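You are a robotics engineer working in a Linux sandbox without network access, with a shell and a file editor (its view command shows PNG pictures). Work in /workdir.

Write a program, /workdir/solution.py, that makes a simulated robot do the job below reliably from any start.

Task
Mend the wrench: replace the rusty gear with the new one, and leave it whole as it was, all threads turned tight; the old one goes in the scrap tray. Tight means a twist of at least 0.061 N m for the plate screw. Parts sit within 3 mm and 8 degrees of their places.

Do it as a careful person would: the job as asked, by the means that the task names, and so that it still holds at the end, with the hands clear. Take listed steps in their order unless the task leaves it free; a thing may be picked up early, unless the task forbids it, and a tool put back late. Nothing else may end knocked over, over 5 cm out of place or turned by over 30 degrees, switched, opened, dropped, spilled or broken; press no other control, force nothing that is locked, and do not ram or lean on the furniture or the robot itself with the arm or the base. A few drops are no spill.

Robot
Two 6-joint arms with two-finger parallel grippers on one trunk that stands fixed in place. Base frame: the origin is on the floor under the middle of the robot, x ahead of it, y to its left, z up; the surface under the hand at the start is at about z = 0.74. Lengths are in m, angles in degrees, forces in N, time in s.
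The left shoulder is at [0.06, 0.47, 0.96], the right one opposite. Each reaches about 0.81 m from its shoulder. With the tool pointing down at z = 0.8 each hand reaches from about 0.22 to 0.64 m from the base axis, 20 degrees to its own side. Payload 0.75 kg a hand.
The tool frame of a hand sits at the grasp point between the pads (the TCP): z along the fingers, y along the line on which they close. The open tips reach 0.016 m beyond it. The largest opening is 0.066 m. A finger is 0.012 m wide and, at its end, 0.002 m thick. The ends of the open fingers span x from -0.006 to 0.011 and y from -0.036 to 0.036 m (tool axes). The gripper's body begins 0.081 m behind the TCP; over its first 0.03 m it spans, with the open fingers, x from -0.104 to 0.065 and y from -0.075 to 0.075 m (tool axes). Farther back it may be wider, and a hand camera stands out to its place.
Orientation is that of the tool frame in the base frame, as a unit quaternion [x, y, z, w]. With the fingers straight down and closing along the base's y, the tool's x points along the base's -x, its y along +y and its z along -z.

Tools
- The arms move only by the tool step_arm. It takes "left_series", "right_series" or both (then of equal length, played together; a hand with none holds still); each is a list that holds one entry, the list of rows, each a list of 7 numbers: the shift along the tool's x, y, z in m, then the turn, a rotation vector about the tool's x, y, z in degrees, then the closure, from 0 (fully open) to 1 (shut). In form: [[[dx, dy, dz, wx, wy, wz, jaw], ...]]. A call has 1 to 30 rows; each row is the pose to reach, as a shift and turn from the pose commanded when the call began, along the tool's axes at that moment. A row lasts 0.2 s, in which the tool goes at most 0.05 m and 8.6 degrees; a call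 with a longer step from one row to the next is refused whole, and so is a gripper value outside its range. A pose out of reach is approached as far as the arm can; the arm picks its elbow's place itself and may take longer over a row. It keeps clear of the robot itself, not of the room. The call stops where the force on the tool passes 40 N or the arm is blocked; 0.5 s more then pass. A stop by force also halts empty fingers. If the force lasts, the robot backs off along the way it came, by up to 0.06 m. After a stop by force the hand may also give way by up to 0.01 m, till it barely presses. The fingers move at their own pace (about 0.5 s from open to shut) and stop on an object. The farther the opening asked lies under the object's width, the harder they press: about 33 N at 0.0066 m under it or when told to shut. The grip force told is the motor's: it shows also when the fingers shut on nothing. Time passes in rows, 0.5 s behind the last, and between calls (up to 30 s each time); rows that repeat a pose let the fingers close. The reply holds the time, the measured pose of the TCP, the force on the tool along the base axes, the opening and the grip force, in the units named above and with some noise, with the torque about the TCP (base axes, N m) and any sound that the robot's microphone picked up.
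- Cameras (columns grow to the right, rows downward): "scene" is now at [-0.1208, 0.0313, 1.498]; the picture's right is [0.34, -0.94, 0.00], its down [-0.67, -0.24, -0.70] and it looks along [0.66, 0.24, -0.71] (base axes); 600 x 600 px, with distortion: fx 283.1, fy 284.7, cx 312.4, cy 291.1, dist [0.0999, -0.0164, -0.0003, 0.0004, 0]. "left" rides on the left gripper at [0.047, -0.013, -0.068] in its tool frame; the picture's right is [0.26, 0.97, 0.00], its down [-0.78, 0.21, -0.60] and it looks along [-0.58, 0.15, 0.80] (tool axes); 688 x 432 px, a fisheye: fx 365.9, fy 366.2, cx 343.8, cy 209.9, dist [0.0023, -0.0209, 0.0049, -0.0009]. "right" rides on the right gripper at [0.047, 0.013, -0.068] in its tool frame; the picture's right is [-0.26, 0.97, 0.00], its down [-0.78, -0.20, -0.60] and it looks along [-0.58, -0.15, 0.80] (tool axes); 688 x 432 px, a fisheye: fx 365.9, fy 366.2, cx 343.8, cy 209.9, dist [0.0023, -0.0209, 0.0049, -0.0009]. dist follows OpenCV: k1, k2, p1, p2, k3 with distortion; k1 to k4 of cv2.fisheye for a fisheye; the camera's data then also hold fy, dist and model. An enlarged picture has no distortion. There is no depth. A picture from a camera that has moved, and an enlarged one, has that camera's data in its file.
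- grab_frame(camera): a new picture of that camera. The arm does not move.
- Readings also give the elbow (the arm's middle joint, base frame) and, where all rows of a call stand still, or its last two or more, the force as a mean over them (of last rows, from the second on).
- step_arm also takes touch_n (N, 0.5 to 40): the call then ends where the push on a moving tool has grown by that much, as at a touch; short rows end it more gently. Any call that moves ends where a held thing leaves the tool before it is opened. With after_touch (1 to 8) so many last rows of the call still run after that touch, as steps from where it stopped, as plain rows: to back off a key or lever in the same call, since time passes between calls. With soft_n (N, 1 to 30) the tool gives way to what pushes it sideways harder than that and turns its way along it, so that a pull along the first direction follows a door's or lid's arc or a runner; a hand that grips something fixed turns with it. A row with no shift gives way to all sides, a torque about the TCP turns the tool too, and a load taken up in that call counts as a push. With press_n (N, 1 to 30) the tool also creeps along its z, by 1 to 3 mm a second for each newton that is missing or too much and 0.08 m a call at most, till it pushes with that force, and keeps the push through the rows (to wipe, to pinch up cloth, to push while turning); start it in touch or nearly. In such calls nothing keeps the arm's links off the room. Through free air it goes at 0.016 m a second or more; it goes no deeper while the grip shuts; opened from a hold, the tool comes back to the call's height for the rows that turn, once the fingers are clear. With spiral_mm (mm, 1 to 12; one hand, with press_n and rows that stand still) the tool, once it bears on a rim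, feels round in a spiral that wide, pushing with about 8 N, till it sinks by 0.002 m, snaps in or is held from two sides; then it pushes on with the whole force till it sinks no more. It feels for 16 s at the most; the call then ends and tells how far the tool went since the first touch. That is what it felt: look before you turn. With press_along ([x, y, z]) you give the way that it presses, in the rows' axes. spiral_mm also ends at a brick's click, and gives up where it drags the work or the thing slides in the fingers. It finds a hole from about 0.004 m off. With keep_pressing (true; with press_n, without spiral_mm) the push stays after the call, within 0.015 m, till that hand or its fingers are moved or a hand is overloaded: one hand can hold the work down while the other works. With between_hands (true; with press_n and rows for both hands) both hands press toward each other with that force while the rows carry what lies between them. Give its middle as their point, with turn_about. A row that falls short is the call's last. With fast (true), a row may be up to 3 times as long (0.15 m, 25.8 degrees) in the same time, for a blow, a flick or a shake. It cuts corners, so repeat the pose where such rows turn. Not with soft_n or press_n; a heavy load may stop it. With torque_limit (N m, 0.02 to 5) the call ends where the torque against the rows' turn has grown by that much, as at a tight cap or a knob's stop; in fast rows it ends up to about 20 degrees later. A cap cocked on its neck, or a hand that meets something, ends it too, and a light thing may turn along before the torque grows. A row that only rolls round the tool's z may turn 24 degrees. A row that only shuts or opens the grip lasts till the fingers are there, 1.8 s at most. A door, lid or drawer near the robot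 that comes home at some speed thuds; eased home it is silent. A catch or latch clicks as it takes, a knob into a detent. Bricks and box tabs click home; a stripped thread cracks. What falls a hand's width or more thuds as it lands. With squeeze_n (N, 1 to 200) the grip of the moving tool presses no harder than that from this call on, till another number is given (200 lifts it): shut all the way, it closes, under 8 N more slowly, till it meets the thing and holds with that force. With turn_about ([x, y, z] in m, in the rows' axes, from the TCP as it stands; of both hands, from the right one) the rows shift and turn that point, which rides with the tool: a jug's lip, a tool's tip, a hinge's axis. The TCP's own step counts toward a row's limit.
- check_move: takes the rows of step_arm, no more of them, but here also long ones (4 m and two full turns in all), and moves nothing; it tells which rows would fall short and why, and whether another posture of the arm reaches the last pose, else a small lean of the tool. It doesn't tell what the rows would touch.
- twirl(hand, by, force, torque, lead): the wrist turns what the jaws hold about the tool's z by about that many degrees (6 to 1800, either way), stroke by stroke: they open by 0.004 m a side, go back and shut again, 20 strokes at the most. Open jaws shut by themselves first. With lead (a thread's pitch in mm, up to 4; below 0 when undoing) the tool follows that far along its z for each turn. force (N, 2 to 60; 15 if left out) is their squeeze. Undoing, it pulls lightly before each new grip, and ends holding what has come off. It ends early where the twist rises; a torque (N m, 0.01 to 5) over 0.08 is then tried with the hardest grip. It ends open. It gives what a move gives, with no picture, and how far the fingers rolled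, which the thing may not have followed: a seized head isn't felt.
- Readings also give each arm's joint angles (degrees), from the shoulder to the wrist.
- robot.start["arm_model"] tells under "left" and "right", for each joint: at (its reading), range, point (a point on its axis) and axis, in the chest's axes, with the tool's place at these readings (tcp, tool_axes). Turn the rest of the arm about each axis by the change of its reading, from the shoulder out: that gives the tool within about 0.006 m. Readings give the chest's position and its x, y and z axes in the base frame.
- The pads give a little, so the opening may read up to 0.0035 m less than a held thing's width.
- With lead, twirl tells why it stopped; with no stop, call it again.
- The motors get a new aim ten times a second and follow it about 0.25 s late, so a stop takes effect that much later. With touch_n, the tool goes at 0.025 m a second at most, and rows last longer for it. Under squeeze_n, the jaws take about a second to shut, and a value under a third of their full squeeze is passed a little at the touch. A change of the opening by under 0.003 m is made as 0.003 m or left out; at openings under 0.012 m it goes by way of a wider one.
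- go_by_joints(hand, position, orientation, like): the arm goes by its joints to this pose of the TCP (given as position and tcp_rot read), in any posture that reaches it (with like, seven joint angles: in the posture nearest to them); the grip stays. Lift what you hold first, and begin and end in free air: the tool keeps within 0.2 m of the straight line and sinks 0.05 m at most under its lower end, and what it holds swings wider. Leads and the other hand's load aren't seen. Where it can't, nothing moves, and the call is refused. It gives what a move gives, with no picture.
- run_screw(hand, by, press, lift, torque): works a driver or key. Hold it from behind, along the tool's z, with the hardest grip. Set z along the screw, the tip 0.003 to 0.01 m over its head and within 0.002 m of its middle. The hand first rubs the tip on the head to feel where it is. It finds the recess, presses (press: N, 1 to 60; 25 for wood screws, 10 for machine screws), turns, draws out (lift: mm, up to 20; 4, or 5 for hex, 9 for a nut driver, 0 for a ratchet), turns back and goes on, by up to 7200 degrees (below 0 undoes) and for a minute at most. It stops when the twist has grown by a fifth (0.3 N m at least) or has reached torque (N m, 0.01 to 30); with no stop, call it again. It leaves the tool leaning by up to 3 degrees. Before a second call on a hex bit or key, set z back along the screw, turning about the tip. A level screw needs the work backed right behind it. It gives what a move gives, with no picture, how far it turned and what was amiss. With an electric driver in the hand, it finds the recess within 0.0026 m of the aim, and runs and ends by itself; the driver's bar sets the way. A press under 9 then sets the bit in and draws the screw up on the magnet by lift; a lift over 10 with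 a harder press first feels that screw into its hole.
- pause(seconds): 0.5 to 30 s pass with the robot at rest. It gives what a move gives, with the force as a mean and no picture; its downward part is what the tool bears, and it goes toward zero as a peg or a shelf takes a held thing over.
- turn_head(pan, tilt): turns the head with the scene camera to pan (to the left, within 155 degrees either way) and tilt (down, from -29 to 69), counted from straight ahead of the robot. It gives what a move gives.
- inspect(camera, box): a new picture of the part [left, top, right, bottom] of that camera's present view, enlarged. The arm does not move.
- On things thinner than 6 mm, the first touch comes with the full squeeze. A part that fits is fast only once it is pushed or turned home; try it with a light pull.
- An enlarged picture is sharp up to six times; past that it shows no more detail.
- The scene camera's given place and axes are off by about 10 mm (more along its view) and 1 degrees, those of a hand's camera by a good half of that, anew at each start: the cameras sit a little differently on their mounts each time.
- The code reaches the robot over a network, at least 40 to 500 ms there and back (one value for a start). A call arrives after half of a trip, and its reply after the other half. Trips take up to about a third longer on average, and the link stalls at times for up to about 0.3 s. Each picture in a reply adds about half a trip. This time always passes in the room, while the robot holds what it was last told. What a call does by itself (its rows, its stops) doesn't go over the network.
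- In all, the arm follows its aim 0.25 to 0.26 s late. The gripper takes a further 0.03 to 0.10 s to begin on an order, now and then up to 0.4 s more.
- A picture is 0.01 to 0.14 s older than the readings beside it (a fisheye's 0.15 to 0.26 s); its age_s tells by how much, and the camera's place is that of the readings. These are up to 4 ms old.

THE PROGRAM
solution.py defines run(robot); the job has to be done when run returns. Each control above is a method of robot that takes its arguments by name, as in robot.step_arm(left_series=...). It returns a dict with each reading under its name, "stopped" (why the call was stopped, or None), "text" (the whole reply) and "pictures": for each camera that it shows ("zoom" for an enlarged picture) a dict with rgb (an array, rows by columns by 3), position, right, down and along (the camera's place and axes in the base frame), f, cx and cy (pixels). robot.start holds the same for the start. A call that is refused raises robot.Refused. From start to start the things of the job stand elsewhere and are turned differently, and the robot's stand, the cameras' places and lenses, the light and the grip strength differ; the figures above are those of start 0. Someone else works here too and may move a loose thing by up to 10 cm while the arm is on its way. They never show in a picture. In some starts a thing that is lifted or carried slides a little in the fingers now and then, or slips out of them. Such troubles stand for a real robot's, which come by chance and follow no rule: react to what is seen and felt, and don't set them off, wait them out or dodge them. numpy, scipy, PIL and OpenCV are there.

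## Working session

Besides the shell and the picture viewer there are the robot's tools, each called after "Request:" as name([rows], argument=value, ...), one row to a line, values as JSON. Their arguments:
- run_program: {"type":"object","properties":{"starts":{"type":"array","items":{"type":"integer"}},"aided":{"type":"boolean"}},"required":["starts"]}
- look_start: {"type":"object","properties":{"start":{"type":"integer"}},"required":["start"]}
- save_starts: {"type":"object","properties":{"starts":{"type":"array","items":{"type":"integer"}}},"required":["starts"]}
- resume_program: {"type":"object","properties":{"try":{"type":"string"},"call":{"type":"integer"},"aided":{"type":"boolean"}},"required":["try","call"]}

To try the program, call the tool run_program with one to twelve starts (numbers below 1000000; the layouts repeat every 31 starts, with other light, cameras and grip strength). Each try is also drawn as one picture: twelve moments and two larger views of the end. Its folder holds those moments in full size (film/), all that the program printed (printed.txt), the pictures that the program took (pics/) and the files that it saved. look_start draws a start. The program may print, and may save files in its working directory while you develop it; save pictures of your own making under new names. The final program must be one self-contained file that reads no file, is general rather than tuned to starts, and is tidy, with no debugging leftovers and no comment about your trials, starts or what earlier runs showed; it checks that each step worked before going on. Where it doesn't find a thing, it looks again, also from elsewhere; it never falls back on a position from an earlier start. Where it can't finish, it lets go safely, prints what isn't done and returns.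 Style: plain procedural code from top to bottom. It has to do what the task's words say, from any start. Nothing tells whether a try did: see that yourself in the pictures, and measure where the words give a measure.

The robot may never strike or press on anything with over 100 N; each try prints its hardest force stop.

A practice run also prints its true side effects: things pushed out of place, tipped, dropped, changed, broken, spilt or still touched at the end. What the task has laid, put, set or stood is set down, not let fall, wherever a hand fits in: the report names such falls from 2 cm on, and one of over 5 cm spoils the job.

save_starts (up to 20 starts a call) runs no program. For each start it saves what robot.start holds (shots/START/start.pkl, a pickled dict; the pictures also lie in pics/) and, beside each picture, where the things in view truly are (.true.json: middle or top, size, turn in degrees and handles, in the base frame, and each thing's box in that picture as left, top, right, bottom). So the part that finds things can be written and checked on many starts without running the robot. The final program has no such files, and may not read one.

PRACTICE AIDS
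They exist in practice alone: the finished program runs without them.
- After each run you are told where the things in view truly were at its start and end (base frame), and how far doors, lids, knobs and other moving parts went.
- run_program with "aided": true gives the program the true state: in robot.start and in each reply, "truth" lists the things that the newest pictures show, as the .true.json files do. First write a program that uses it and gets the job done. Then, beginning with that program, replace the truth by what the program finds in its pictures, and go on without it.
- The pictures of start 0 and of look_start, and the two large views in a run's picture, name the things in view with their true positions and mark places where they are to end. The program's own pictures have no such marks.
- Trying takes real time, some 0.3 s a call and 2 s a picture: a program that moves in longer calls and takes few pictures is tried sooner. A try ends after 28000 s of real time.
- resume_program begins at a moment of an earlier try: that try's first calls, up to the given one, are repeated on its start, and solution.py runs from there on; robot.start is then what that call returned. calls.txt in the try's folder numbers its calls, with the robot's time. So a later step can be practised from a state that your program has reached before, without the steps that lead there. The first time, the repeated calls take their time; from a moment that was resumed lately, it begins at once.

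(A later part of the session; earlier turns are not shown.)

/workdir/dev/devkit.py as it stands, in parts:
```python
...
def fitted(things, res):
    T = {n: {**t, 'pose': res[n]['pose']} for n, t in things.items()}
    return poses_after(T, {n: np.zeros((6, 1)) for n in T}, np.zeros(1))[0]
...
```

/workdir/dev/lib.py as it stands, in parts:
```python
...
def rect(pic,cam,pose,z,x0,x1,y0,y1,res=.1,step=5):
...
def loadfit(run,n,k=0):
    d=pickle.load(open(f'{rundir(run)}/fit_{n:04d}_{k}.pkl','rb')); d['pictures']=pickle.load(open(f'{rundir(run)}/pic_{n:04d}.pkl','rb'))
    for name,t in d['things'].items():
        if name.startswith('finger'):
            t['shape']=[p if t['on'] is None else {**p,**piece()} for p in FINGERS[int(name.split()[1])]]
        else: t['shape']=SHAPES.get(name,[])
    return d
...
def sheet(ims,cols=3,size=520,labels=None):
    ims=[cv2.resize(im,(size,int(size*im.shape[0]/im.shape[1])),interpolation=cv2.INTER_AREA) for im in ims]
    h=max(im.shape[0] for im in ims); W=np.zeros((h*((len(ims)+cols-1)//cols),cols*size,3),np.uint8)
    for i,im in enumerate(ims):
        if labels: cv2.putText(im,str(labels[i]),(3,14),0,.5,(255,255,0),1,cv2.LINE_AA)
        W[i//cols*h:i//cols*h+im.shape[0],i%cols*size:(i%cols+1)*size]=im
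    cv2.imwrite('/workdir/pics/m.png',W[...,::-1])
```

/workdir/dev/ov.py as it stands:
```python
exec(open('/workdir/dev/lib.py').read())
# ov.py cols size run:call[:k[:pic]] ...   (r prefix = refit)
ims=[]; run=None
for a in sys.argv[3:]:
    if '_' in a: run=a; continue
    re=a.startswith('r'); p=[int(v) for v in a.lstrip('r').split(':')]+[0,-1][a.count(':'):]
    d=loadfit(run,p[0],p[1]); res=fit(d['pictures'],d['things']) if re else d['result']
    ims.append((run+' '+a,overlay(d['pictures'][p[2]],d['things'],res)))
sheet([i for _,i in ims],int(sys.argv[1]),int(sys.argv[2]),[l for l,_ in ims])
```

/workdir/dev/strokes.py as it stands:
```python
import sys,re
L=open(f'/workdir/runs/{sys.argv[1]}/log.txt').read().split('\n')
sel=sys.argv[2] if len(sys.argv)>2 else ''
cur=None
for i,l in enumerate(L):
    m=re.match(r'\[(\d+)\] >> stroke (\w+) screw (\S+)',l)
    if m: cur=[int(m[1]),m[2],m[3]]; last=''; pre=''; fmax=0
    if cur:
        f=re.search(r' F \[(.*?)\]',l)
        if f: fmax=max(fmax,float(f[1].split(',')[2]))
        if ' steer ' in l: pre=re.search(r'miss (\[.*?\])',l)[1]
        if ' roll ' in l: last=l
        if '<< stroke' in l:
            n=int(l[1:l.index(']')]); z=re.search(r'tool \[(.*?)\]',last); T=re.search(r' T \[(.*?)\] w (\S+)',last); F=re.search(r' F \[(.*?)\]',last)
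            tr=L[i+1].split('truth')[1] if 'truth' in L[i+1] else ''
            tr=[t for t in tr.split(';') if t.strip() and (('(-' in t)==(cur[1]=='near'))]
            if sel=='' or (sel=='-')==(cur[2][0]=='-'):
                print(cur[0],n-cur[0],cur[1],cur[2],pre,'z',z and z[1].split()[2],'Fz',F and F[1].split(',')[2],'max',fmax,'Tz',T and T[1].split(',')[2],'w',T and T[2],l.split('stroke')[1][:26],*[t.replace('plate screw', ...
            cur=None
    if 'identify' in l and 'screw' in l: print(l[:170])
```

View /workdir/pics/m.png

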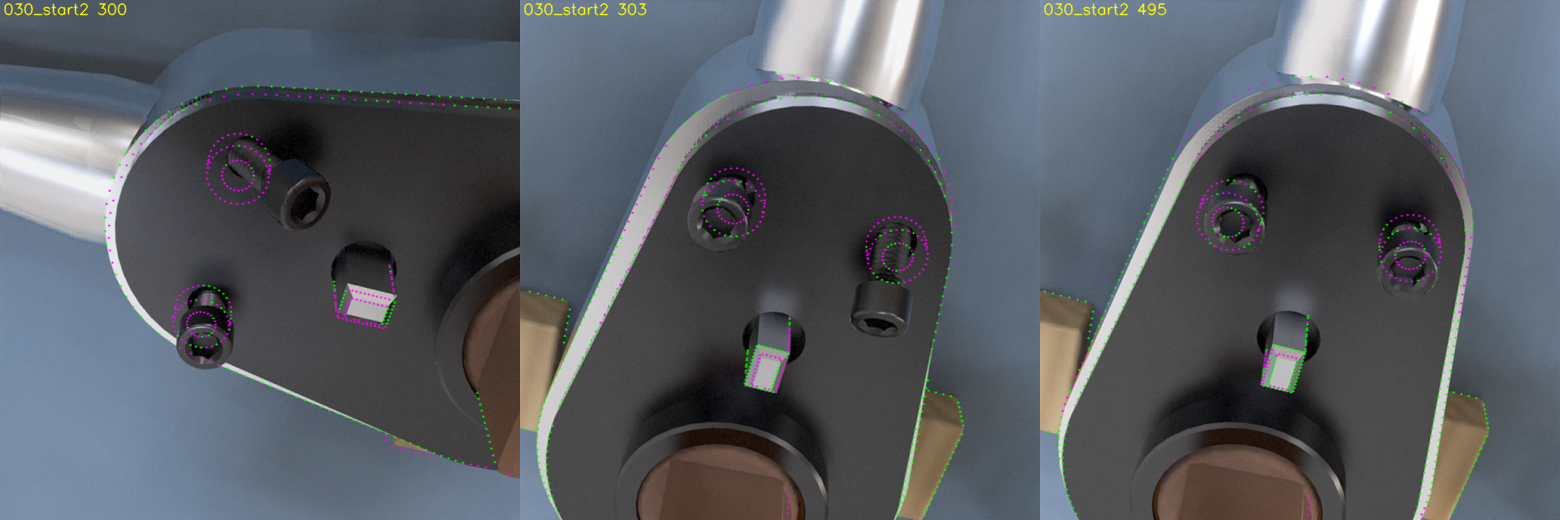

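```bash
cd /workdir && python3 dev/strokes.py 030_start2 - | cut -c1-150
```

```text
75 11 near -255 [ 0.4 -1.   0.3] z 49.91 Fz  0.8 max 3.35 Tz  -0.13 w 0.0068  (True, None)
86 7 near -255 [ 0.5 -1.  -0.3] z 50.55 Fz  7.9 max 7.9 Tz  -0.13 w 0.0072  (True, None)
93 11 near -255 [-0.1  0.4  0.9] z 49.24 Fz  5.9 max 5.9 Tz  -0.11 w 0.0072  (True, None)
104 7 near -255 [ 1.1 -0.6 -0.4] z 50.68 Fz  5.5 max 5.5 Tz  -0.12 w 0.0069  (True, None)
111 8 near -255 [0.3 0.4 0.6] z 49.07 Fz  7.4 max 7.4 Tz  -0.11 w 0.0068  (True, None)
119 6 near -255 [ 0.4 -0.9 -0.2] z 50.11 Fz  6.5 max 6.5 Tz  -0.09 w 0.007  (True, None)
125 11 near -255 [ 1.3 -0.4  0.1] z 50.17 Fz  6.0 max 6.0 Tz  -0.1 w 0.0072  (True, None)
136 8 near -255 [0.7 0.1 1.1] z 49.28 Fz  6.5 max 6.5 Tz  -0.11 w 0.0072  (True, None)
144 10 near -255 [-0.2 -0.1  0.8] z 49.17 Fz  6.1 max 6.1 Tz  -0.08 w 0.0068  (True, None)
154 8 near -255 [0.6 0.  1.2] z 51.69 Fz  4.5 max 4.5 Tz  -0.1 w 0.007  (True, None)
162 11 near -255 [-0.   0.1  1. ] z 48.79 Fz  2.5 max 2.58 Tz  -0.11 w 0.0072  (True, None)
173 9 near -255 [ 1.2 -0.7  0.6] z 49.01 Fz  6.9 max 6.9 Tz  -0.11 w 0.0066  (True, None)
182 13 far -255 [ 0.4 -0.9  1. ] z 49.3 Fz  6.9 max 6.9 Tz  -0.13 w 0.0068  (True, None)
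195 8 far -255 [ 1.  -0.8  1. ] z 49.11 Fz  7.1 max 7.1 Tz  -0.12 w 0.007  (True, None)
203 12 far -255 [0.1 0.3 0.9] z 49.28 Fz  5.8 max 5.8 Tz  -0.07 w 0.0072  (True, None)
215 7 far -255 [ 0.2 -0.8  0.9] z 48.93 Fz  7.7 max 7.7 Tz  -0.15 w 0.0072  (True, None)
222 10 far -255 [ 0.9 -0.2 -0. ] z 49.99 Fz  5.8 max 5.8 Tz  -0.12 w 0.0068  (True, None)
232 8 far -255 [ 1.  -0.4 -0.4] z 50.38 Fz  0.2 max 1.63 Tz  -0.06 w 0.0069  (True, None)
240 8 far -255 [ 0.   1.1 -0.2] z 50.19 Fz  3.1 max 3.1 Tz  -0.11 w 0.007  (True, None)
248 9 far -255 [ 0.9 -0.6 -0.3] z 50.18 Fz  6.3 max 6.3 Tz  -0.1 w 0.0072  (True, None)
257 10 far -255 [-0.1  0.4  0.8] z 49.26 Fz  5.1 max 5.71 Tz  -0.09 w 0.0072  (True, None)
267 9 far -255 [1.3 0.3 1. ] z 48.48 Fz  7.7 max 7.7 Tz  -0.11 w 0.0068  (True, None)
276 12 far -255 [-0.3  0.2  0.9] z 48.89 Fz  4.0 max 4.0 Tz  -0.07 w 0.0072  (True, None)
288 8 far -255 [ 0.7 -0.3  1. ] z 49.03 Fz  2.0 max 3.15 Tz  -0.12 w 0.0072  (True, None)
[303] identify near screw False 34 guesses 3.0s [27 26 14 15] [21. 19. 13. 11.] [-12.2  -43.31  10.05 -38.4   -2.66  -3.47] 49%/221
[303] identify far screw True 34 guesses 3.2s [2 3 0 7] [63.  6.  5. -3.] [ 13.35 -48.99   7.54  -0.97   3.24   0.46] 78%/161
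303 12 near -255 [0.9 0.8 1.8] z 48.43 Fz  3.1 max 7.15 Tz  -0.1 w 0.0068  (True, None)
315 8 near -255 [-1.2  0.6 -5.7] z 65.95 Fz  -0.7 max 9.49 Tz  0.08 w 0.0157  (False, None)
323 1 near -255  z 55.38 Fz  10.8 max 10.8 Tz  0.0 w 0.0156  (False, None)
324 3 near -255  z 48.2 Fz  1.5 max 7.5 Tz  0.06 w 0.0  (False, 'stopped in row 1
327 11 near -255 [-0.8  0.3  1.5] z 48.32 Fz  4.1 max 4.95 Tz  -0.06 w 0.0068  (True, None)
338 11 near -255 [-0.3  0.5  1.1] z 48.23 Fz  6.7 max 6.7 Tz  -0.06 w 0.0069  (True, None)
349 9 near -255 [ 1.1 -0.6  0.1] z 49.23 Fz  7.9 max 7.9 Tz  -0.1 w 0.0072  (True, None)
358 9 near -255 [ 0.2 -0.4  0.7] z 49.09 Fz  6.5 max 6.5 Tz  -0.07 w 0.0072  (True, None)
367 9 near -255 [0.1 0.3 0.4] z 49.38 Fz  5.7 max 5.7 Tz  -0.12 w 0.0068  (True, None)
376 9 near -255 [ 0.2 -0.4 -0.4] z 50.1 Fz  7.4 max 7.4 Tz  -0.12 w 0.007  (True, None)
385 14 near -255 [ 1.3 -0.4 -0.3] z 49.72 Fz  6.8 max 6.8 Tz  -0.11 w 0.007  (True, None)
399 10 near -255 [-0.4  0.7  1.3] z 49.09 Fz  1.2 max 1.76 Tz  -0.13 w 0.0072  (True, None)
409 9 near -255 [ 0.7 -0.6  1.5] z 48.15 Fz  3.2 max 3.2 Tz  -0.07 w 0.0072  (True, None)
418 12 near -255 [ 0.2 -0.5  1.8] z 47.8 Fz  5.8 max 5.8 Tz  -0.09 w 0.0072  (True, None)
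430 8 near -255 [-0.2  0.7  0.9] z 48.88 Fz  5.7 max 5.7 Tz  -0.11 w 0.0068  (True, None)
438 11 far -255 [ 1.2 -0.8  1.6] z 48.11 Fz  7.1 max 7.1 Tz  -0.14 w 0.0068  (True, None)
449 10 far -255 [ 0.2 -0.3  1.5] z 48.27 Fz  3.2 max 3.5 Tz  -0.09 w 0.0069  (True, None)
459 8 far -255 [0.2 0.8 0.9] z 48.18 Fz  4.2 max 4.2 Tz  -0.13 w 0.0072  (True, None)
467 10 far -255 [ 0.9 -0.3  1.4] z 48.47 Fz  1.5 max 3.72 Tz  -0.07 w 0.0072  (True, None)
477 11 far -255 [-0.4  0.6  1.3] z 49.17 Fz  2.0 max 3.12 Tz  -0.1 w 0.0072  (True, None)
[495] identify near screw True 34 guesses 3.3s [2 1 0 8] [44. 43.  9. -7.] [-11.58 -49.77   8.94  -0.97   0.92  -0.09] 68%/155
[495] identify far screw True 34 guesses 3.1s [2 3 1 0] [52. 14.  4.  2.] [ 12.54 -49.19   8.87   0.01   1.19  -0.59] 72%/162
```

```bash
cd /workdir && sed -n 300,345p runs/030_start2/log.txt | cut -c1-230
```

```text
[245] steer miss [ 0.5  0.7 -3.2] t 404.7 tool [   9.5   -51.49   52.89   -1.33   -1.09 -133.9 ] lag [ 0.42 -2.03  2.01  0.08 -1.4  -0.16] F [-12.14, 13.48, 1.0] T [-0.11, -0.02, -0.01] w 0.0159 0.0
[246] steer miss [ 0.   1.1 -0.2] t 406.0 tool [   9.98  -51.81   49.87   -1.52   -1.25 -133.9 ] lag [ 0.42 -1.87  1.58 -0.14 -0.55 -0.02] F [3.02, -2.5, 1.85] T [0.01, 0.12, -0.09] w 0.0159 0.1
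[247] roll t 409.5 tool [ 10.46 -48.04  50.19  -0.82  -0.85 121.  ] lag [ 0.64 -1.98  1.87  0.06 -1.51  0.36] F [0.7, -1.0, 3.1] T [0.19, 0.12, -0.11] w 0.007 33.3
[248] set_jaws t 410.6 tool [ 10.7  -49.13  50.23  -1.18  -0.87 121.1 ] lag [ 0.67 -1.98  1.87 -0.18 -1.24  0.26] F [-2.81, 3.61, 1.77] T [0.1, 0.0, -0.07] w 0.016 0.1
[248] << stroke (True, None)
[248] >> stroke far screw -255 
[249] steer miss [ 0.1  1.8 -3.5] t 411.9 tool [ 10.29 -49.47  58.2   -1.28  -0.99 121.1 ] lag [ 0.61 -3.42  1.93 -0.2  -0.99 -0.24] F [12.52, -11.38, -3.02] T [-0.05, 0.04, 0.04] w 0.016 0.1
[250] roll t 415.2 tool [  10.89  -51.81   63.26   -1.74   -1.63 -133.4 ] lag [ 0.44 -2.87  1.82 -0.05 -0.63 -0.52] F [12.7, -11.8, -1.3] T [0.07, 0.14, 0.07] w 0.016 0.0
[251] steer miss [  0.4  -0.  -11.3] t 416.6 tool [   9.55  -50.72   60.99   -1.44   -1.35 -133.6 ] lag [ 0.42 -2.86  1.36 -0.03 -0.56 -0.31] F [7.58, -7.62, -2.37] T [-0.11, -0.07, 0.08] w 0.016 0.0
[252] steer miss [-0.5  0.7 -9.2] t 417.9 tool [  10.47  -51.46   58.89   -1.41   -1.33 -133.5 ] lag [ 0.43 -2.23  2.31 -0.07 -1.66 -0.3 ] F [-7.13, 7.6, 0.8] T [-0.1, -0.06, 0.02] w 0.016 0.0
[253] steer miss [ 1.7 -1.6 -5.1] t 419.2 tool [   8.38  -49.32   54.84   -0.9    -0.8  -133.5 ] lag [ 0.43 -1.83  1.63 -0.09 -1.24 -0.32] F [-8.18, 8.9, 1.08] T [-0.1, -0.05, 0.11] w 0.016 0.0
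[254] steer miss [-1.   1.3 -4.4] t 420.5 tool [  10.97  -52.     54.08   -1.57   -1.45 -133.6 ] lag [ 0.43 -1.84  1.99 -0.09 -1.13 -0.33] F [-1.68, 2.35, 2.37] T [0.04, 0.13, 0.09] w 0.016 0.0
[255] steer miss [ 0.9 -0.6 -0.3] t 421.8 tool [   9.15  -50.29   50.01   -1.04   -0.95 -133.5 ] lag [ 0.42 -1.89  1.79 -0.09 -1.14 -0.39] F [-9.46, 9.61, 1.49] T [-0.11, -0.02, 0.07] w 0.016 0.1
[256] roll t 425.3 tool [ 10.46 -48.05  50.18  -0.9   -1.02 121.1 ] lag [ 0.61 -1.63  1.3   0.05 -0.97  0.15] F [9.9, -7.5, 6.3] T [0.19, 0.2, -0.1] w 0.0072 32.8
[257] set_jaws t 426.4 tool [  9.05 -49.71  49.96  -0.91  -1.02 121.2 ] lag [ 0.4  -1.74  1.48  0.05 -1.03 -0.16] F [-4.81, 6.38, 2.56] T [-0.11, -0.06, -0.12] w 0.0161 0.0
[257] << stroke (True, None)
[257] >> stroke far screw -255 
[258] steer miss [-0.2  2.3 -3.4] t 427.8 tool [ 10.4  -49.97  58.08  -1.14  -1.64 121.2 ] lag [ 0.27 -3.14  1.17 -0.07 -0.48 -0.16] F [12.79, -12.35, -3.57] T [-0.09, -0.01, -0.07] w 0.0161 0.1
[259] roll t 431.1 tool [  12.15  -51.26   65.01   -1.6    -2.1  -133.3 ] lag [ 0.31 -2.72  1.66 -0.06 -0.74 -0.66] F [7.2, -7.8, -0.4] T [0.07, -0.01, 0.1] w 0.0161 0.0
[260] steer miss [ -0.4  -0.2 -15.2] t 432.4 tool [  10.26  -50.61   64.91   -1.35   -1.61 -133.4 ] lag [ 0.27 -2.7   1.61  0.17 -0.91 -0.62] F [0.89, -0.83, -2.06] T [-0.02, -0.12, 0.13] w 0.0161 0.1
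[261] steer miss [-0.4  0.2 -9.7] t 433.7 tool [  10.28  -50.98   59.42   -1.42   -1.52 -133.6 ] lag [ 0.27 -1.6   1.43  0.07 -0.87 -0.42] F [-4.02, 4.52, 1.79] T [-0.1, -0.08, 0.09] w 0.0161 0.0
[262] steer miss [-0.6  0.4 -5.7] t 435.0 tool [  10.51  -51.13   55.43   -1.38   -1.51 -133.7 ] lag [ 0.25 -1.53  1.46  0.13 -0.84 -0.4 ] F [-6.2, 6.92, 2.02] T [0.1, 0.05, 0.07] w 0.0161 0.0
[263] steer miss [-0.8  0.7 -2.1] t 436.4 tool [  10.71  -51.44   51.79   -1.48   -1.56 -133.7 ] lag [ 0.24 -1.48  1.18  0.12 -0.35 -0.33] F [1.55, -1.61, 1.93] T [0.09, 0.07, 0.08] w 0.0161 0.2
[264] steer miss [-0.8  0.4 -0.8] t 437.9 tool [  10.73  -51.17   50.52   -1.42   -1.51 -133.7 ] lag [ 0.25 -1.39  1.17  0.15 -0.56 -0.29] F [-5.33, 5.72, 2.13] T [0.07, 0.07, 0.03] w 0.0161 0.0
[265] steer miss [-0.1  0.4  0.8] t 439.2 tool [  10.07  -51.2    48.91   -1.35   -1.3  -133.7 ] lag [ 0.23 -1.52  1.28  0.09 -0.62 -0.26] F [-10.82, 11.47, 1.8] T [0.0, -0.14, -0.03] w 0.0161 0.0
[266] roll t 442.7 tool [ 10.5  -48.12  49.26  -0.83  -0.64 121.3 ] lag [ 0.5  -1.92  2.14 -0.03 -1.92  0.01] F [2.7, -1.4, 5.1] T [0.19, 0.18, -0.09] w 0.0072 33.0
[267] set_jaws t 443.8 tool [ 11.56 -49.1   48.63  -1.26  -1.14 121.2 ] lag [ 0.5  -1.59  1.35  0.03 -0.81  0.04] F [8.08, -6.82, 5.71] T [0.19, 0.15, -0.14] w 0.0163 0.3
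[267] << stroke (True, None)
[267] >> stroke far screw -255 
[268] steer miss [ 1.   0.2 -0.2] t 445.1 tool [  9.52 -48.03  54.88  -0.71  -0.63 121.2 ] lag [ 0.42 -3.66  2.15  0.05 -1.35 -0.42] F [5.11, -4.7, -3.62] T [0.07, 0.13, -0.03] w 0.0163 0.0
[269] roll t 448.4 tool [  10.34  -48.01   57.14   -0.99   -0.94 -133.3 ] lag [ 0.47 -3.12  1.51  0.08 -0.82 -0.66] F [-1.5, 1.5, -3.0] T [-0.05, -0.05, 0.1] w 0.0163 0.1
[270] steer miss [ -0.7   0.6 -11.6] t 449.7 tool [  10.72  -51.22   61.34   -1.78   -0.98 -133.6 ] lag [ 0.54 -3.1   2.28 -0.1  -1.44 -0.32] F [1.51, -1.09, -1.42] T [0.15, 0.04, 0.11] w 0.0163 0.0
[271] steer miss [ 1.8 -0.2 -2.5] t 451.0 tool [   8.38  -50.72   52.2    -0.98   -0.6  -133.8 ] lag [ 0.4  -2.25  2.49  0.11 -1.23 -0.34] F [-2.81, 3.64, 1.31] T [0.01, 0.1, -0.05] w 0.0163 0.0
[272] steer miss [ 1.2  0.5 -2.5] t 452.3 tool [   8.92  -51.39   52.2    -1.16   -0.78 -133.8 ] lag [ 0.38 -1.94  2.51 -0.23 -1.36 -0.15] F [-1.17, 1.57, 2.44] T [0.01, 0.11, -0.02] w 0.0163 0.0
[273] steer miss [1.5 0.1 1. ] t 453.7 tool [   8.63  -51.     48.73   -1.07   -0.72 -133.8 ] lag [ 0.37 -1.89  2.23 -0.31 -1.09 -0.07] F [9.68, -9.13, 6.15] T [0.17, 0.16, -0.01] w 0.0164 0.5
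[274] steer miss [1.3 0.3 1. ] t 454.9 tool [   8.75  -51.21   48.75   -0.8    -0.88 -133.8 ] lag [ 0.24 -2.16  2.77 -0.08 -1.75 -0.14] F [-9.44, 9.93, 4.04] T [0.18, 0.19, -0.06] w 0.0166 1.8
[275] roll t 458.4 tool [ 10.39 -47.64  48.48  -0.58  -0.64 121.2 ] lag [ 0.61 -2.01  2.42 -0.11 -1.87  0.21] F [6.1, -4.5, 7.7] T [0.21, 0.25, -0.11] w 0.0068 33.0
[276] set_jaws t 459.6 tool [ 11.03 -48.57  48.68  -0.6   -0.74 121.4 ] lag [ 0.57 -2.38  3.2  -0.05 -2.2   0.01] F [-6.53, 7.95, 4.07] T [-0.05, 0.02, -0.1] w 0.0159 0.1
[276] << stroke (True, None)
[276] >> stroke far screw -255 
[277] steer miss [ 2.8 -1.9  5.3] t 460.9 tool [  7.88 -46.12  49.36   0.16   0.02 121.4 ] lag [ 0.5  -4.1   3.14 -0.09 -1.47 -0.24] F [14.15, -13.11, -3.3] T [-0.12, -0.06, 0.04] w 0.0159 0.0
[278] steer miss [ 1.1 -0.6 -2.7] t 462.2 tool [  9.43 -47.33  57.42  -0.4   -0.52 121.4 ] lag [ 0.48 -4.    3.07 -0.16 -1.49 -0.22] F [14.14, -13.97, -3.26] T [0.05, 0.13, 0.07] w 0.0159 0.1
[279] roll t 465.7 tool [   8.83  -47.22   61.18   -0.53   -0.71 -133.4 ] lag [ 0.43 -3.2   2.21 -0.12 -1.2  -0.48] F [7.2, -6.5, -2.0] T [0.09, 0.05, 0.1] w 0.0159 0.0
[280] steer miss [ -0.3  -1.2 -10.3] t 467.0 tool [  10.34  -49.63   60.02   -1.25   -1.18 -133.4 ] lag [ 0.48 -3.18  1.96  0.06 -1.08 -0.46] F [11.18, -11.49, -2.21] T [0.14, 0.01, 0.07] w 0.0159 0.0
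[281] steer miss [-0.2  0.2 -7.4] t 468.3 tool [  10.16  -50.9    57.05   -1.65   -1.22 -133.8 ] lag [ 0.5  -1.86  1.44 -0.13 -0.84 -0.11] F [3.91, -3.14, 1.47] T [0.06, 0.15, 0.02] w 0.0159 0.1
[282] steer miss [-0.1  0.6 -4.1] t 469.6 tool [  10.09  -51.33   53.76   -1.54   -1.17 -133.8 ] lag [ 0.49 -1.99  1.77 -0.14 -1.22 -0.06] F [-11.76, 13.03, 1.16] T [-0.11, -0.03, 0.04] w 0.0159 0.1
```

```bash
cd /workdir && for v in 2 3 4; do echo "--- v$v"; sed -n '/^def stroke/,/^def /p;/^def reach_screw/,/^def /p' src_v$v/h_job.py 2>/dev/null; done; ls dev; grep -n "left the tool" runs/030_start*/log.txt | cut -c1-200
```

```text
--- v2
--- v3
def reach_screw(name, wrist):
    goal = screw_grip(name, wrist)
    if np.linalg.norm(miss(goal)[:2]) > 0.05:
        travel(raised(goal, 0.03))
    lift(raised(tool_pose(), miss(goal)[2] + 14 * MM))
    glide(leaned(raised(goal, 20 * MM)), SCREW_OPENING)
    centre(goal, 1.5 * MM)
    lower(raised(goal, 0.5 * MM), pace=2.5 * MM)


def stroke(name, degrees, **options):
def stroke(name, degrees, **options):
    """Take a new grip on a screw's head and turn it; returns why the hand stopped, or None."""
    roll(read_angles()[5] / DEG - degrees / 2, SCREW_OPENING)
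    goal = screw_grip(name, degrees / 2)
    for attempt in range(5):
        step = miss(goal)
        if np.linalg.norm(step[:2]) < 0.9 * MM and abs(step[2]) < 0.8 * MM:
            break
        steer(goal, np.clip(step[2], -2 * MM, 2 * MM) * (abs(step[2]) > 0.8 * MM))
    if attempt:
        relax()
    return roll(degrees, 0, **options)


def on_head():
--- v4
def stroke(name, degrees, **options):
    """Take a new grip on a screw's head and turn it. Returns whether the grip lasted, and why the hand stopped.

    The jaws shut along the arm's reach, the way in which the hand is least steady.
    """
    wrist = np.sign(degrees) * (90 if abs(degrees) > 180 else 120)
    goal = screw_grip(name, wrist)
    if np.linalg.norm(miss(goal)[:2]) > 10 * MM:
        travel(raised(goal, 24 * MM), SCREW_OPENING)
    lift(raised(goal, 5 * MM))
    roll(read_angles()[5] / DEG - wrist, SCREW_OPENING)
    for _ in range(4):
        centre(goal, 1.5 * MM)
        if miss(goal)[2] > -0.8 * MM:
            break
        lower(goal, pace=2.5 * MM)
    stopped = roll(degrees, 0, **options)
    lasted = 5 * MM < opening() < 9 * MM
    set_jaws(SCREW_OPENING)
    return lasted, stopped


def undo_screws():
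ba.py
base.py
devkit.py
e1.py
geo.py
kin.py
lib.py
mk.py
model0.py
mont.py
mounts.pkl
ov.py
plot.py
projpart.py
strokes.py
t1.py
t10.py
t11.py
t12.py
t13.py
t14.py
t15.py
t16.py
t17.py
t18.py
t2.py
t20.py
t21.py
t22.py
t3.py
t30.py
t31.py
t32.py
t4.py
t40.py
t41.py
t42.py
t5.py
t6.py
t7.py
t8.py
t9.py
x1.py
x10.py
x11.py
x12.py
x2.py
x20.py
x21.py
x22.py
x23.py
x3.py
x4.py
x5.py
x6.py
x7.py
x8.py
x9.py
runs/030_start1/log.txt:64:[54] step_arm STOP stopped in row 4 (right hand): the held thing left the tool; the commanded pose is now the measured one []
runs/030_start2/log.txt:67:[57] step_arm STOP stopped in row 4 (right hand): the held thing left the tool; the commanded pose is now the measured one []
runs/030_start2/log.txt:404:[326] step_arm STOP stopped in row 13 (left hand): the held thing left the tool; the commanded pose is now the measured one []
runs/030_start2/log.txt:407:[327] << stroke (False, 'stopped in row 13 (left hand): the held thing left the tool; the commanded pose is now the measured one')
runs/030_start2/log.txt:683:[552] step_arm STOP stopped in row 3 (left hand): the held thing left the tool; the commanded pose is now the measured one []
runs/030_start3/log.txt:586:[469] step_arm STOP stopped in row 5 (left hand): the held thing left the tool; the commanded pose is now the measured one []
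```

```bash
cd /workdir && grep -n "^\[\(54[4-9]\|55[0-3]\)\]" runs/030_start2/log.txt | cut -c1-200; grep -n "^\[\(46[3-9]\|470\)\]" runs/030_start3/log.txt | cut -c1-200
```

```text
674:[544] steer miss [-0.6  1.2 -9.3] t 923.9 tool [  0.82  -3.89  69.29   0.4   -0.25 -88.5 ] lag [ 0.21  0.88 -0.48  0.02  0.66  0.38] F [1.48, -0.4, 2.72] T [0.08, 0.12, -0.09] w 0.032 0.1
675:[545] steer miss [ 0.7 -0.  -2. ] t 925.2 tool [ -0.34  -2.82  62.02   0.86   0.2  -88.1 ] lag [ 0.12  0.56 -0.38 -0.08  0.03  0.09] F [-6.14, 6.4, 1.65] T [0.01, -0.03, -0.1] w 0.032 0.1
676:[546] steer miss [ 0.7 -0.7  1.2] t 926.5 tool [ -0.3   -2.15  58.84   1.02   0.37 -88.  ] lag [ 0.08  0.32 -0.15 -0.06 -0.36 -0.02] F [-9.51, 9.3, 1.63] T [0.09, 0.1, -0.03] w 0.032 0.0
677:[547] steer miss [-0.2  0.5  3.5] t 927.9 tool [  0.47  -3.31  56.48   0.59   0.01 -88.  ] lag [ 0.01  0.17 -0.34 -0.    0.44 -0.14] F [3.66, -3.0, 0.61] T [0.11, 0.07, -0.06] w 0.032 0.0
678:[548] set_jaws t 929.0 tool [  0.27  -3.49  57.48   0.58   0.01 -88.  ] lag [-0.02  0.27 -0.33 -0.01  0.35 -0.16] F [1.59, -0.86, 0.54] T [-0.04, -0.01, -0.05] w 0.0186 32.7
679:[548] >> draw_off rusty gear False 
680:[549] steer miss [ 0.3 -0.3 19.4] t 930.3 tool [  0.04  -3.32  60.09   0.67   0.1  -88.  ] lag [-0.02 -1.66 -0.15 -0.1   0.24  0.06] F [6.37, -5.85, -6.82] T [0.09, 0.08, -0.05] w 0.0186 33.1
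681:[550] steer miss [ 1.  -1.  15.5] t 931.6 tool [ -0.46  -2.72  64.01   0.81   0.34 -88.1 ] lag [ 0.   -2.21  0.08 -0.17 -0.1   0.15] F [3.22, -3.13, -9.14] T [-0.12, -0.15, 0.01] w 0.0186 32.8
682:[551] steer miss [-0.   0.2  6.5] t 932.9 tool [  0.23  -3.5   72.96   0.4   -0.08 -88.  ] lag [ 0.01 -2.1   0.05 -0.15  0.06  0.13] F [11.54, -10.45, -7.57] T [-0.03, -0.02, 0.02] w 0.0186 33.1
683:[552] step_arm STOP stopped in row 3 (left hand): the held thing left the tool; the commanded pose is now the measured one []
684:[552] >> take rusty gear 
685:[552] >> find rusty gear 
686:[553] glide miss [1.7 0.1 5.9] t 938.4 tool [-15.72  -1.    99.07  -0.03   0.2    0.1 ] lag [ 0.27 -1.09 -0.19  0.02  0.79  0.29] F [11.4, -10.9, -3.0] T [0.14, 0.07, -0.08] w 0.066 0.0
577:[463] steer miss [ 0.4 -0.5 -7.3] t 811.2 tool [-78.9  144.69  36.79  -0.21   1.43 -90.1 ] lag [ 0.13  0.37  0.22  0.4   0.28 -0.28] F [1.29, -0.02, 3.31] T [0.04, 0.09, -0.06] w 0.0456 0.1
578:[464] steer miss [ 0.9 -1.4 -2.5] t 812.6 tool [-79.29 145.48  31.94   0.06   1.66 -90.1 ] lag [ 0.17  0.21  0.18  0.48 -0.11 -0.28] F [-1.24, 1.72, 3.21] T [0.03, 0.09, 0.02] w 0.0456 0.1
579:[465] steer miss [-0.3 -0.2  0.4] t 814.1 tool [-78.24 144.4   29.03  -0.25   1.35 -90.  ] lag [ 0.18  0.19  0.11  0.5   0.2  -0.33] F [-1.11, 1.97, 2.5] T [0.09, 0.06, -0.08] w 0.0456 0.0
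580:[466] set_jaws t 815.9 tool [-78.28 144.41  29.02  -0.24   1.39 -90.  ] lag [ 0.19  0.17  0.13  0.47  0.16 -0.31] F [-1.0, 1.9, 2.42] T [0.0, -0.1, -0.05] w 0.0345 29.9
581:[466] >> draw_off plate True 
582:[467] steer miss [ 0.1  0.5 -3. ] t 817.4 tool [-78.36 143.95  36.98  -0.44   1.34 -89.9 ] lag [ 0.2  -1.12  0.14  0.25  0.01 -0.29] F [4.2, -3.01, -6.56] T [0.0, -0.09, -0.01] w 0.0345 30.1
583:[467] << draw_off True
584:[467] >> seat plate 
585:[468] glide miss [-2.   1.7 -3.5] t 819.3 tool [-76.56 142.35  98.78  -0.77   0.97 -90.2 ] lag [ 0.2  -1.01 -0.55  0.18  0.26  0.39] F [0.7, -0.6, -6.5] T [-0.05, -0.05, -0.09] w 0.0345 29.8
586:[469] step_arm STOP stopped in row 5 (left hand): the held thing left the tool; the commanded pose is now the measured one []
587:[469] >> take plate 
588:[469] >> find plate 
589:[470] glide miss [ 1.2 -0.9  1.5] t 825.4 tool [-41.09  46.22 103.5    0.19  -0.23   0.1 ] lag [ 0.2  -0.74  0.04  0.11  0.34  0.07] F [8.2, -7.8, -2.7] T [0.03, 0.13, -0.09] w 0.066 0.0
```

```bash
cd /workdir && ls runs/030_start2/fit_* | tr '\n' ' ' | sed 's#runs/030_start2/##g'; python3 dev/ov.py 2 780 030_start2 300:0:0 492:0:0 300 492; grep "^\[\(492\|495\)\]" runs/030_start2/log.txt | cut -c1-200
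```

```text
fit_0005_0.pkl fit_0007_0.pkl fit_0009_0.pkl fit_0012_0.pkl fit_0015_0.pkl fit_0018_0.pkl fit_0021_0.pkl fit_0026_0.pkl fit_0063_0.pkl fit_0300_0.pkl fit_0303_0.pkl fit_0492_0.pkl fit_0495_0.pkl fit_0500_0.pkl fit_0519_0.pkl fit_0539_0.pkl fit_0542_0.pkl fit_0555_0.pkl fit_0558_0.pkl fit_0562_0.pkl fit_0565_0.pkl fit_0568_0.pkl fit_0571_0.pkl fit_0574_0.pkl fit_0577_0.pkl fit_0580_0.pkl fit_0583_0.pkl fit_0586_0.pkl fit_0589_0.pkl fit_0592_0.pkl fit_0595_0.pkl [492] fit 0.1s cam [ 0.33 -0.5   0.25 -0.12 -0.05 -0.05] board 94%/190 body 70%/110 pawl 68%/123 plate 93%/197 rusty gear 53%/30 near screw 36%/127 far screw 75%/125
[492]      body on None [-0.4   0.08  0.    0.    0.   -0.29] sd [0.19 0.23 0.   0.   0.   0.16]
[492]      plate on body [ 0.53 -0.14 28.    0.    0.   -1.14] sd [0.1  0.05 0.   0.   0.   0.17]
[495] fit 0.2s cam [ 0.24 -0.45 -0.2  -0.03 -0.05 -0.06] board 94%/254 body 71%/160 pawl 72%/122 plate 91%/216 rusty gear 73%/38 near screw 27%/120 far screw 44%/129
[495]      body on None [-0.34 -0.27  0.    0.    0.    0.11] sd [0.09 0.13 0.   0.   0.   0.12]
[495]      plate on body [ 0.37  0.24 28.    0.    0.   -1.53] sd [0.07 0.07 0.   0.   0.   0.12]
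[495] identify pawl False 3 guesses 0.1s [2 0 1] [33. 30. 29.] [  0.06 -28.92   0.     0.     0.    -0.83] 58%/181
[495] identify near screw True 34 guesses 3.3s [2 1 0 8] [44. 43.  9. -7.] [-11.58 -49.77   8.94  -0.97   0.92  -0.09] 68%/155
[495] identify far screw True 34 guesses 3.1s [2 3 1 0] [52. 14.  4.  2.] [ 12.54 -49.19   8.87   0.01   1.19  -0.59] 72%/162
```

View /workdir/pics/m.png

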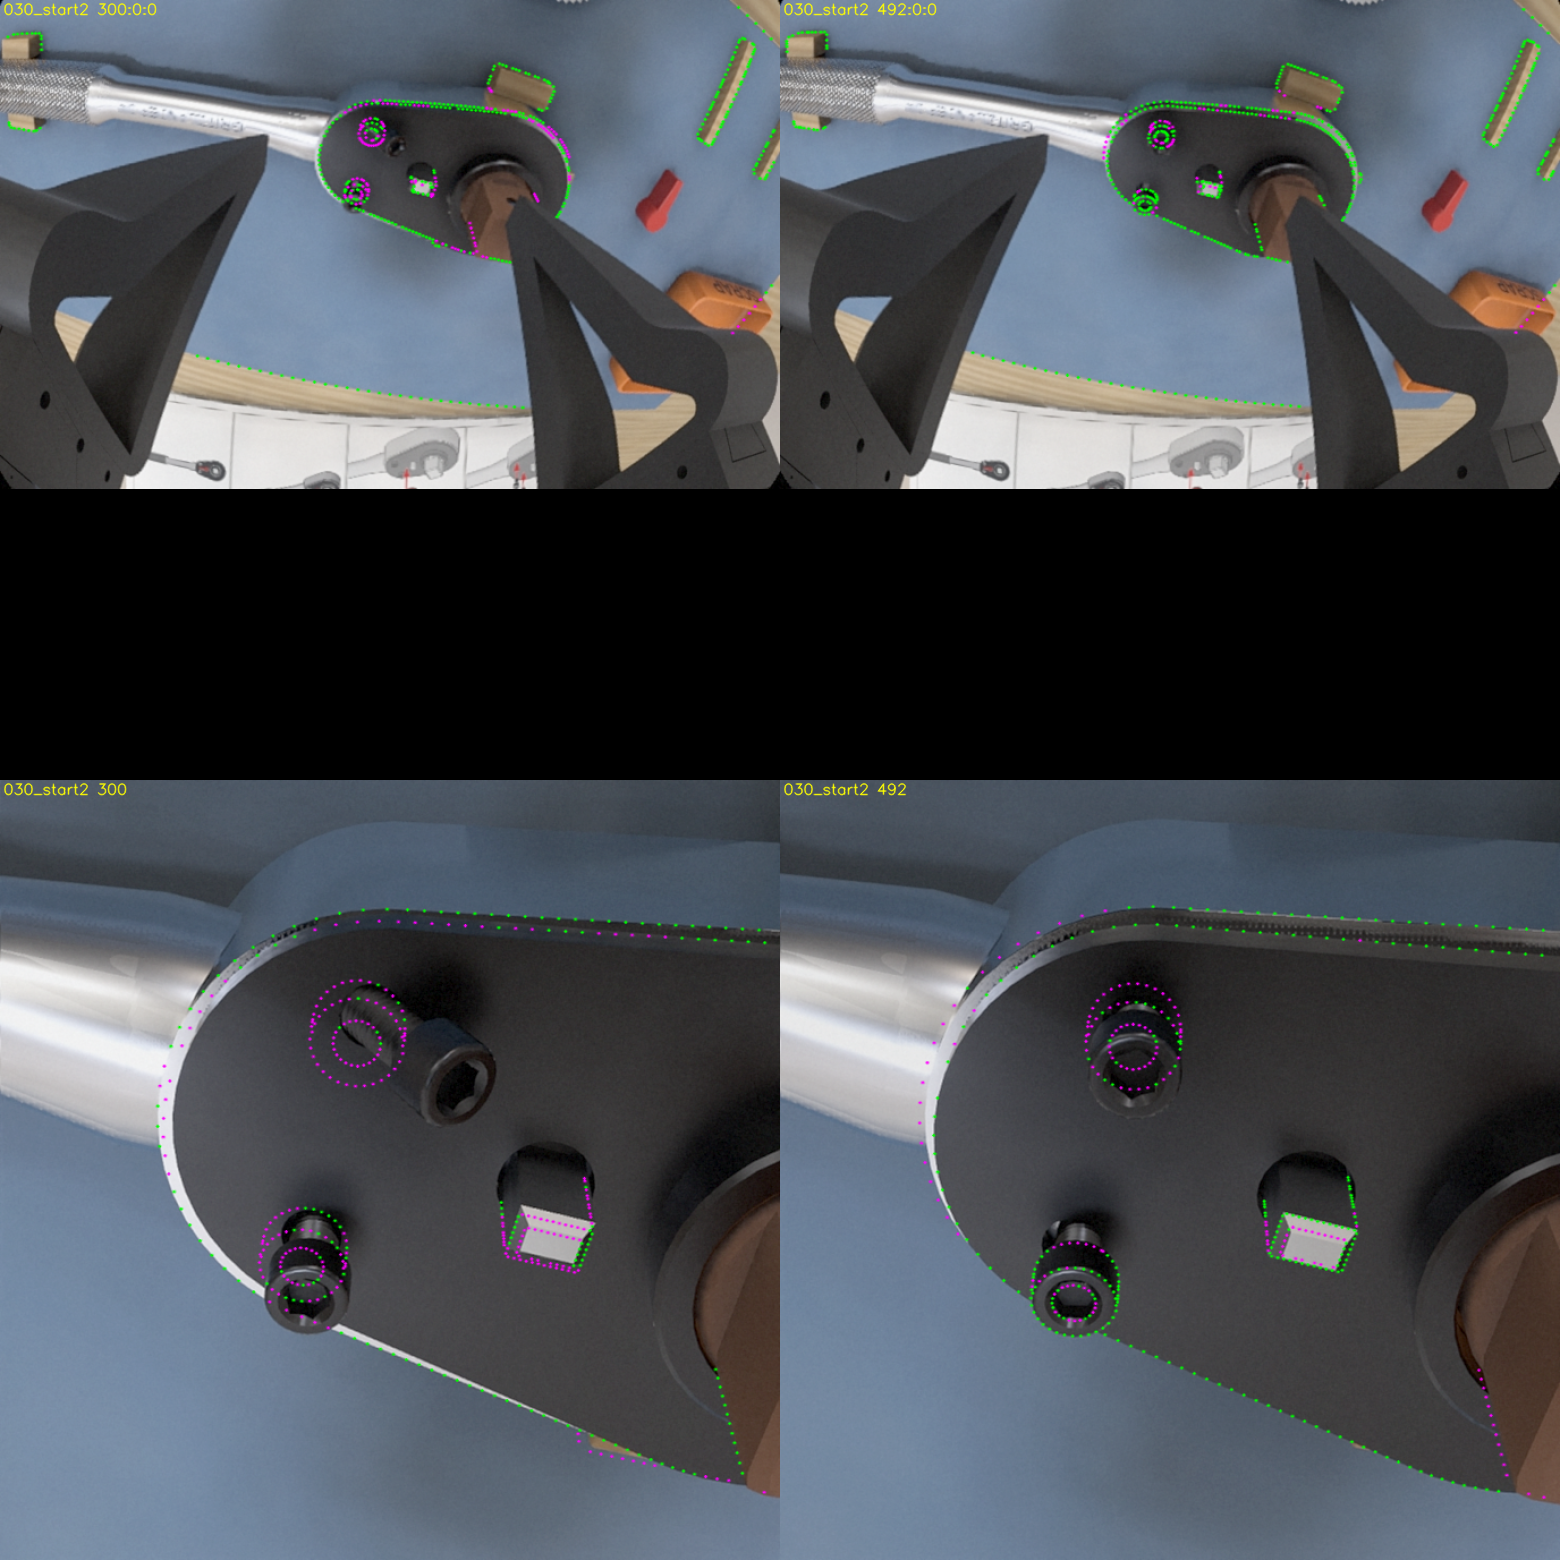

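```bash
cd /workdir && cp -r src src_v5 && cat > dev/t50.py <<'E'
exec(open('/workdir/dev/lib.py').read())
ims=[]
for run,n in (('030_start2',492),('030_start2',495)):
    d=loadfit(run,n); P=fitted(d['things'],d['result'])
    ims.append(rect(d['pictures'][1],P['camera'],P['plate'],4,-20,20,-58,-18,.05))
for run,n in (('030_start2',500),('030_start2',495)):
    d=loadfit(run,n); P=fitted(d['things'],d['result'])
    ims.append(rect(d['pictures'][1],P['camera'],P['plate'],12,-20,20,-20,20,.05))
sheet(ims,2,800)
E
python3 dev/t50.py; grep -c "identify pawl" runs/*/log.txt | grep -v ":0"
```

```text
runs/023_start0/log.txt:1
runs/023_start3/log.txt:1
runs/023_start6/log.txt:1
runs/028_start0/log.txt:4
runs/028_start2/log.txt:4
runs/028_start3/log.txt:4
runs/030_start0/log.txt:4
runs/030_start1/log.txt:3
runs/030_start2/log.txt:2
runs/030_start3/log.txt:1
runs/030_start5/log.txt:3
```

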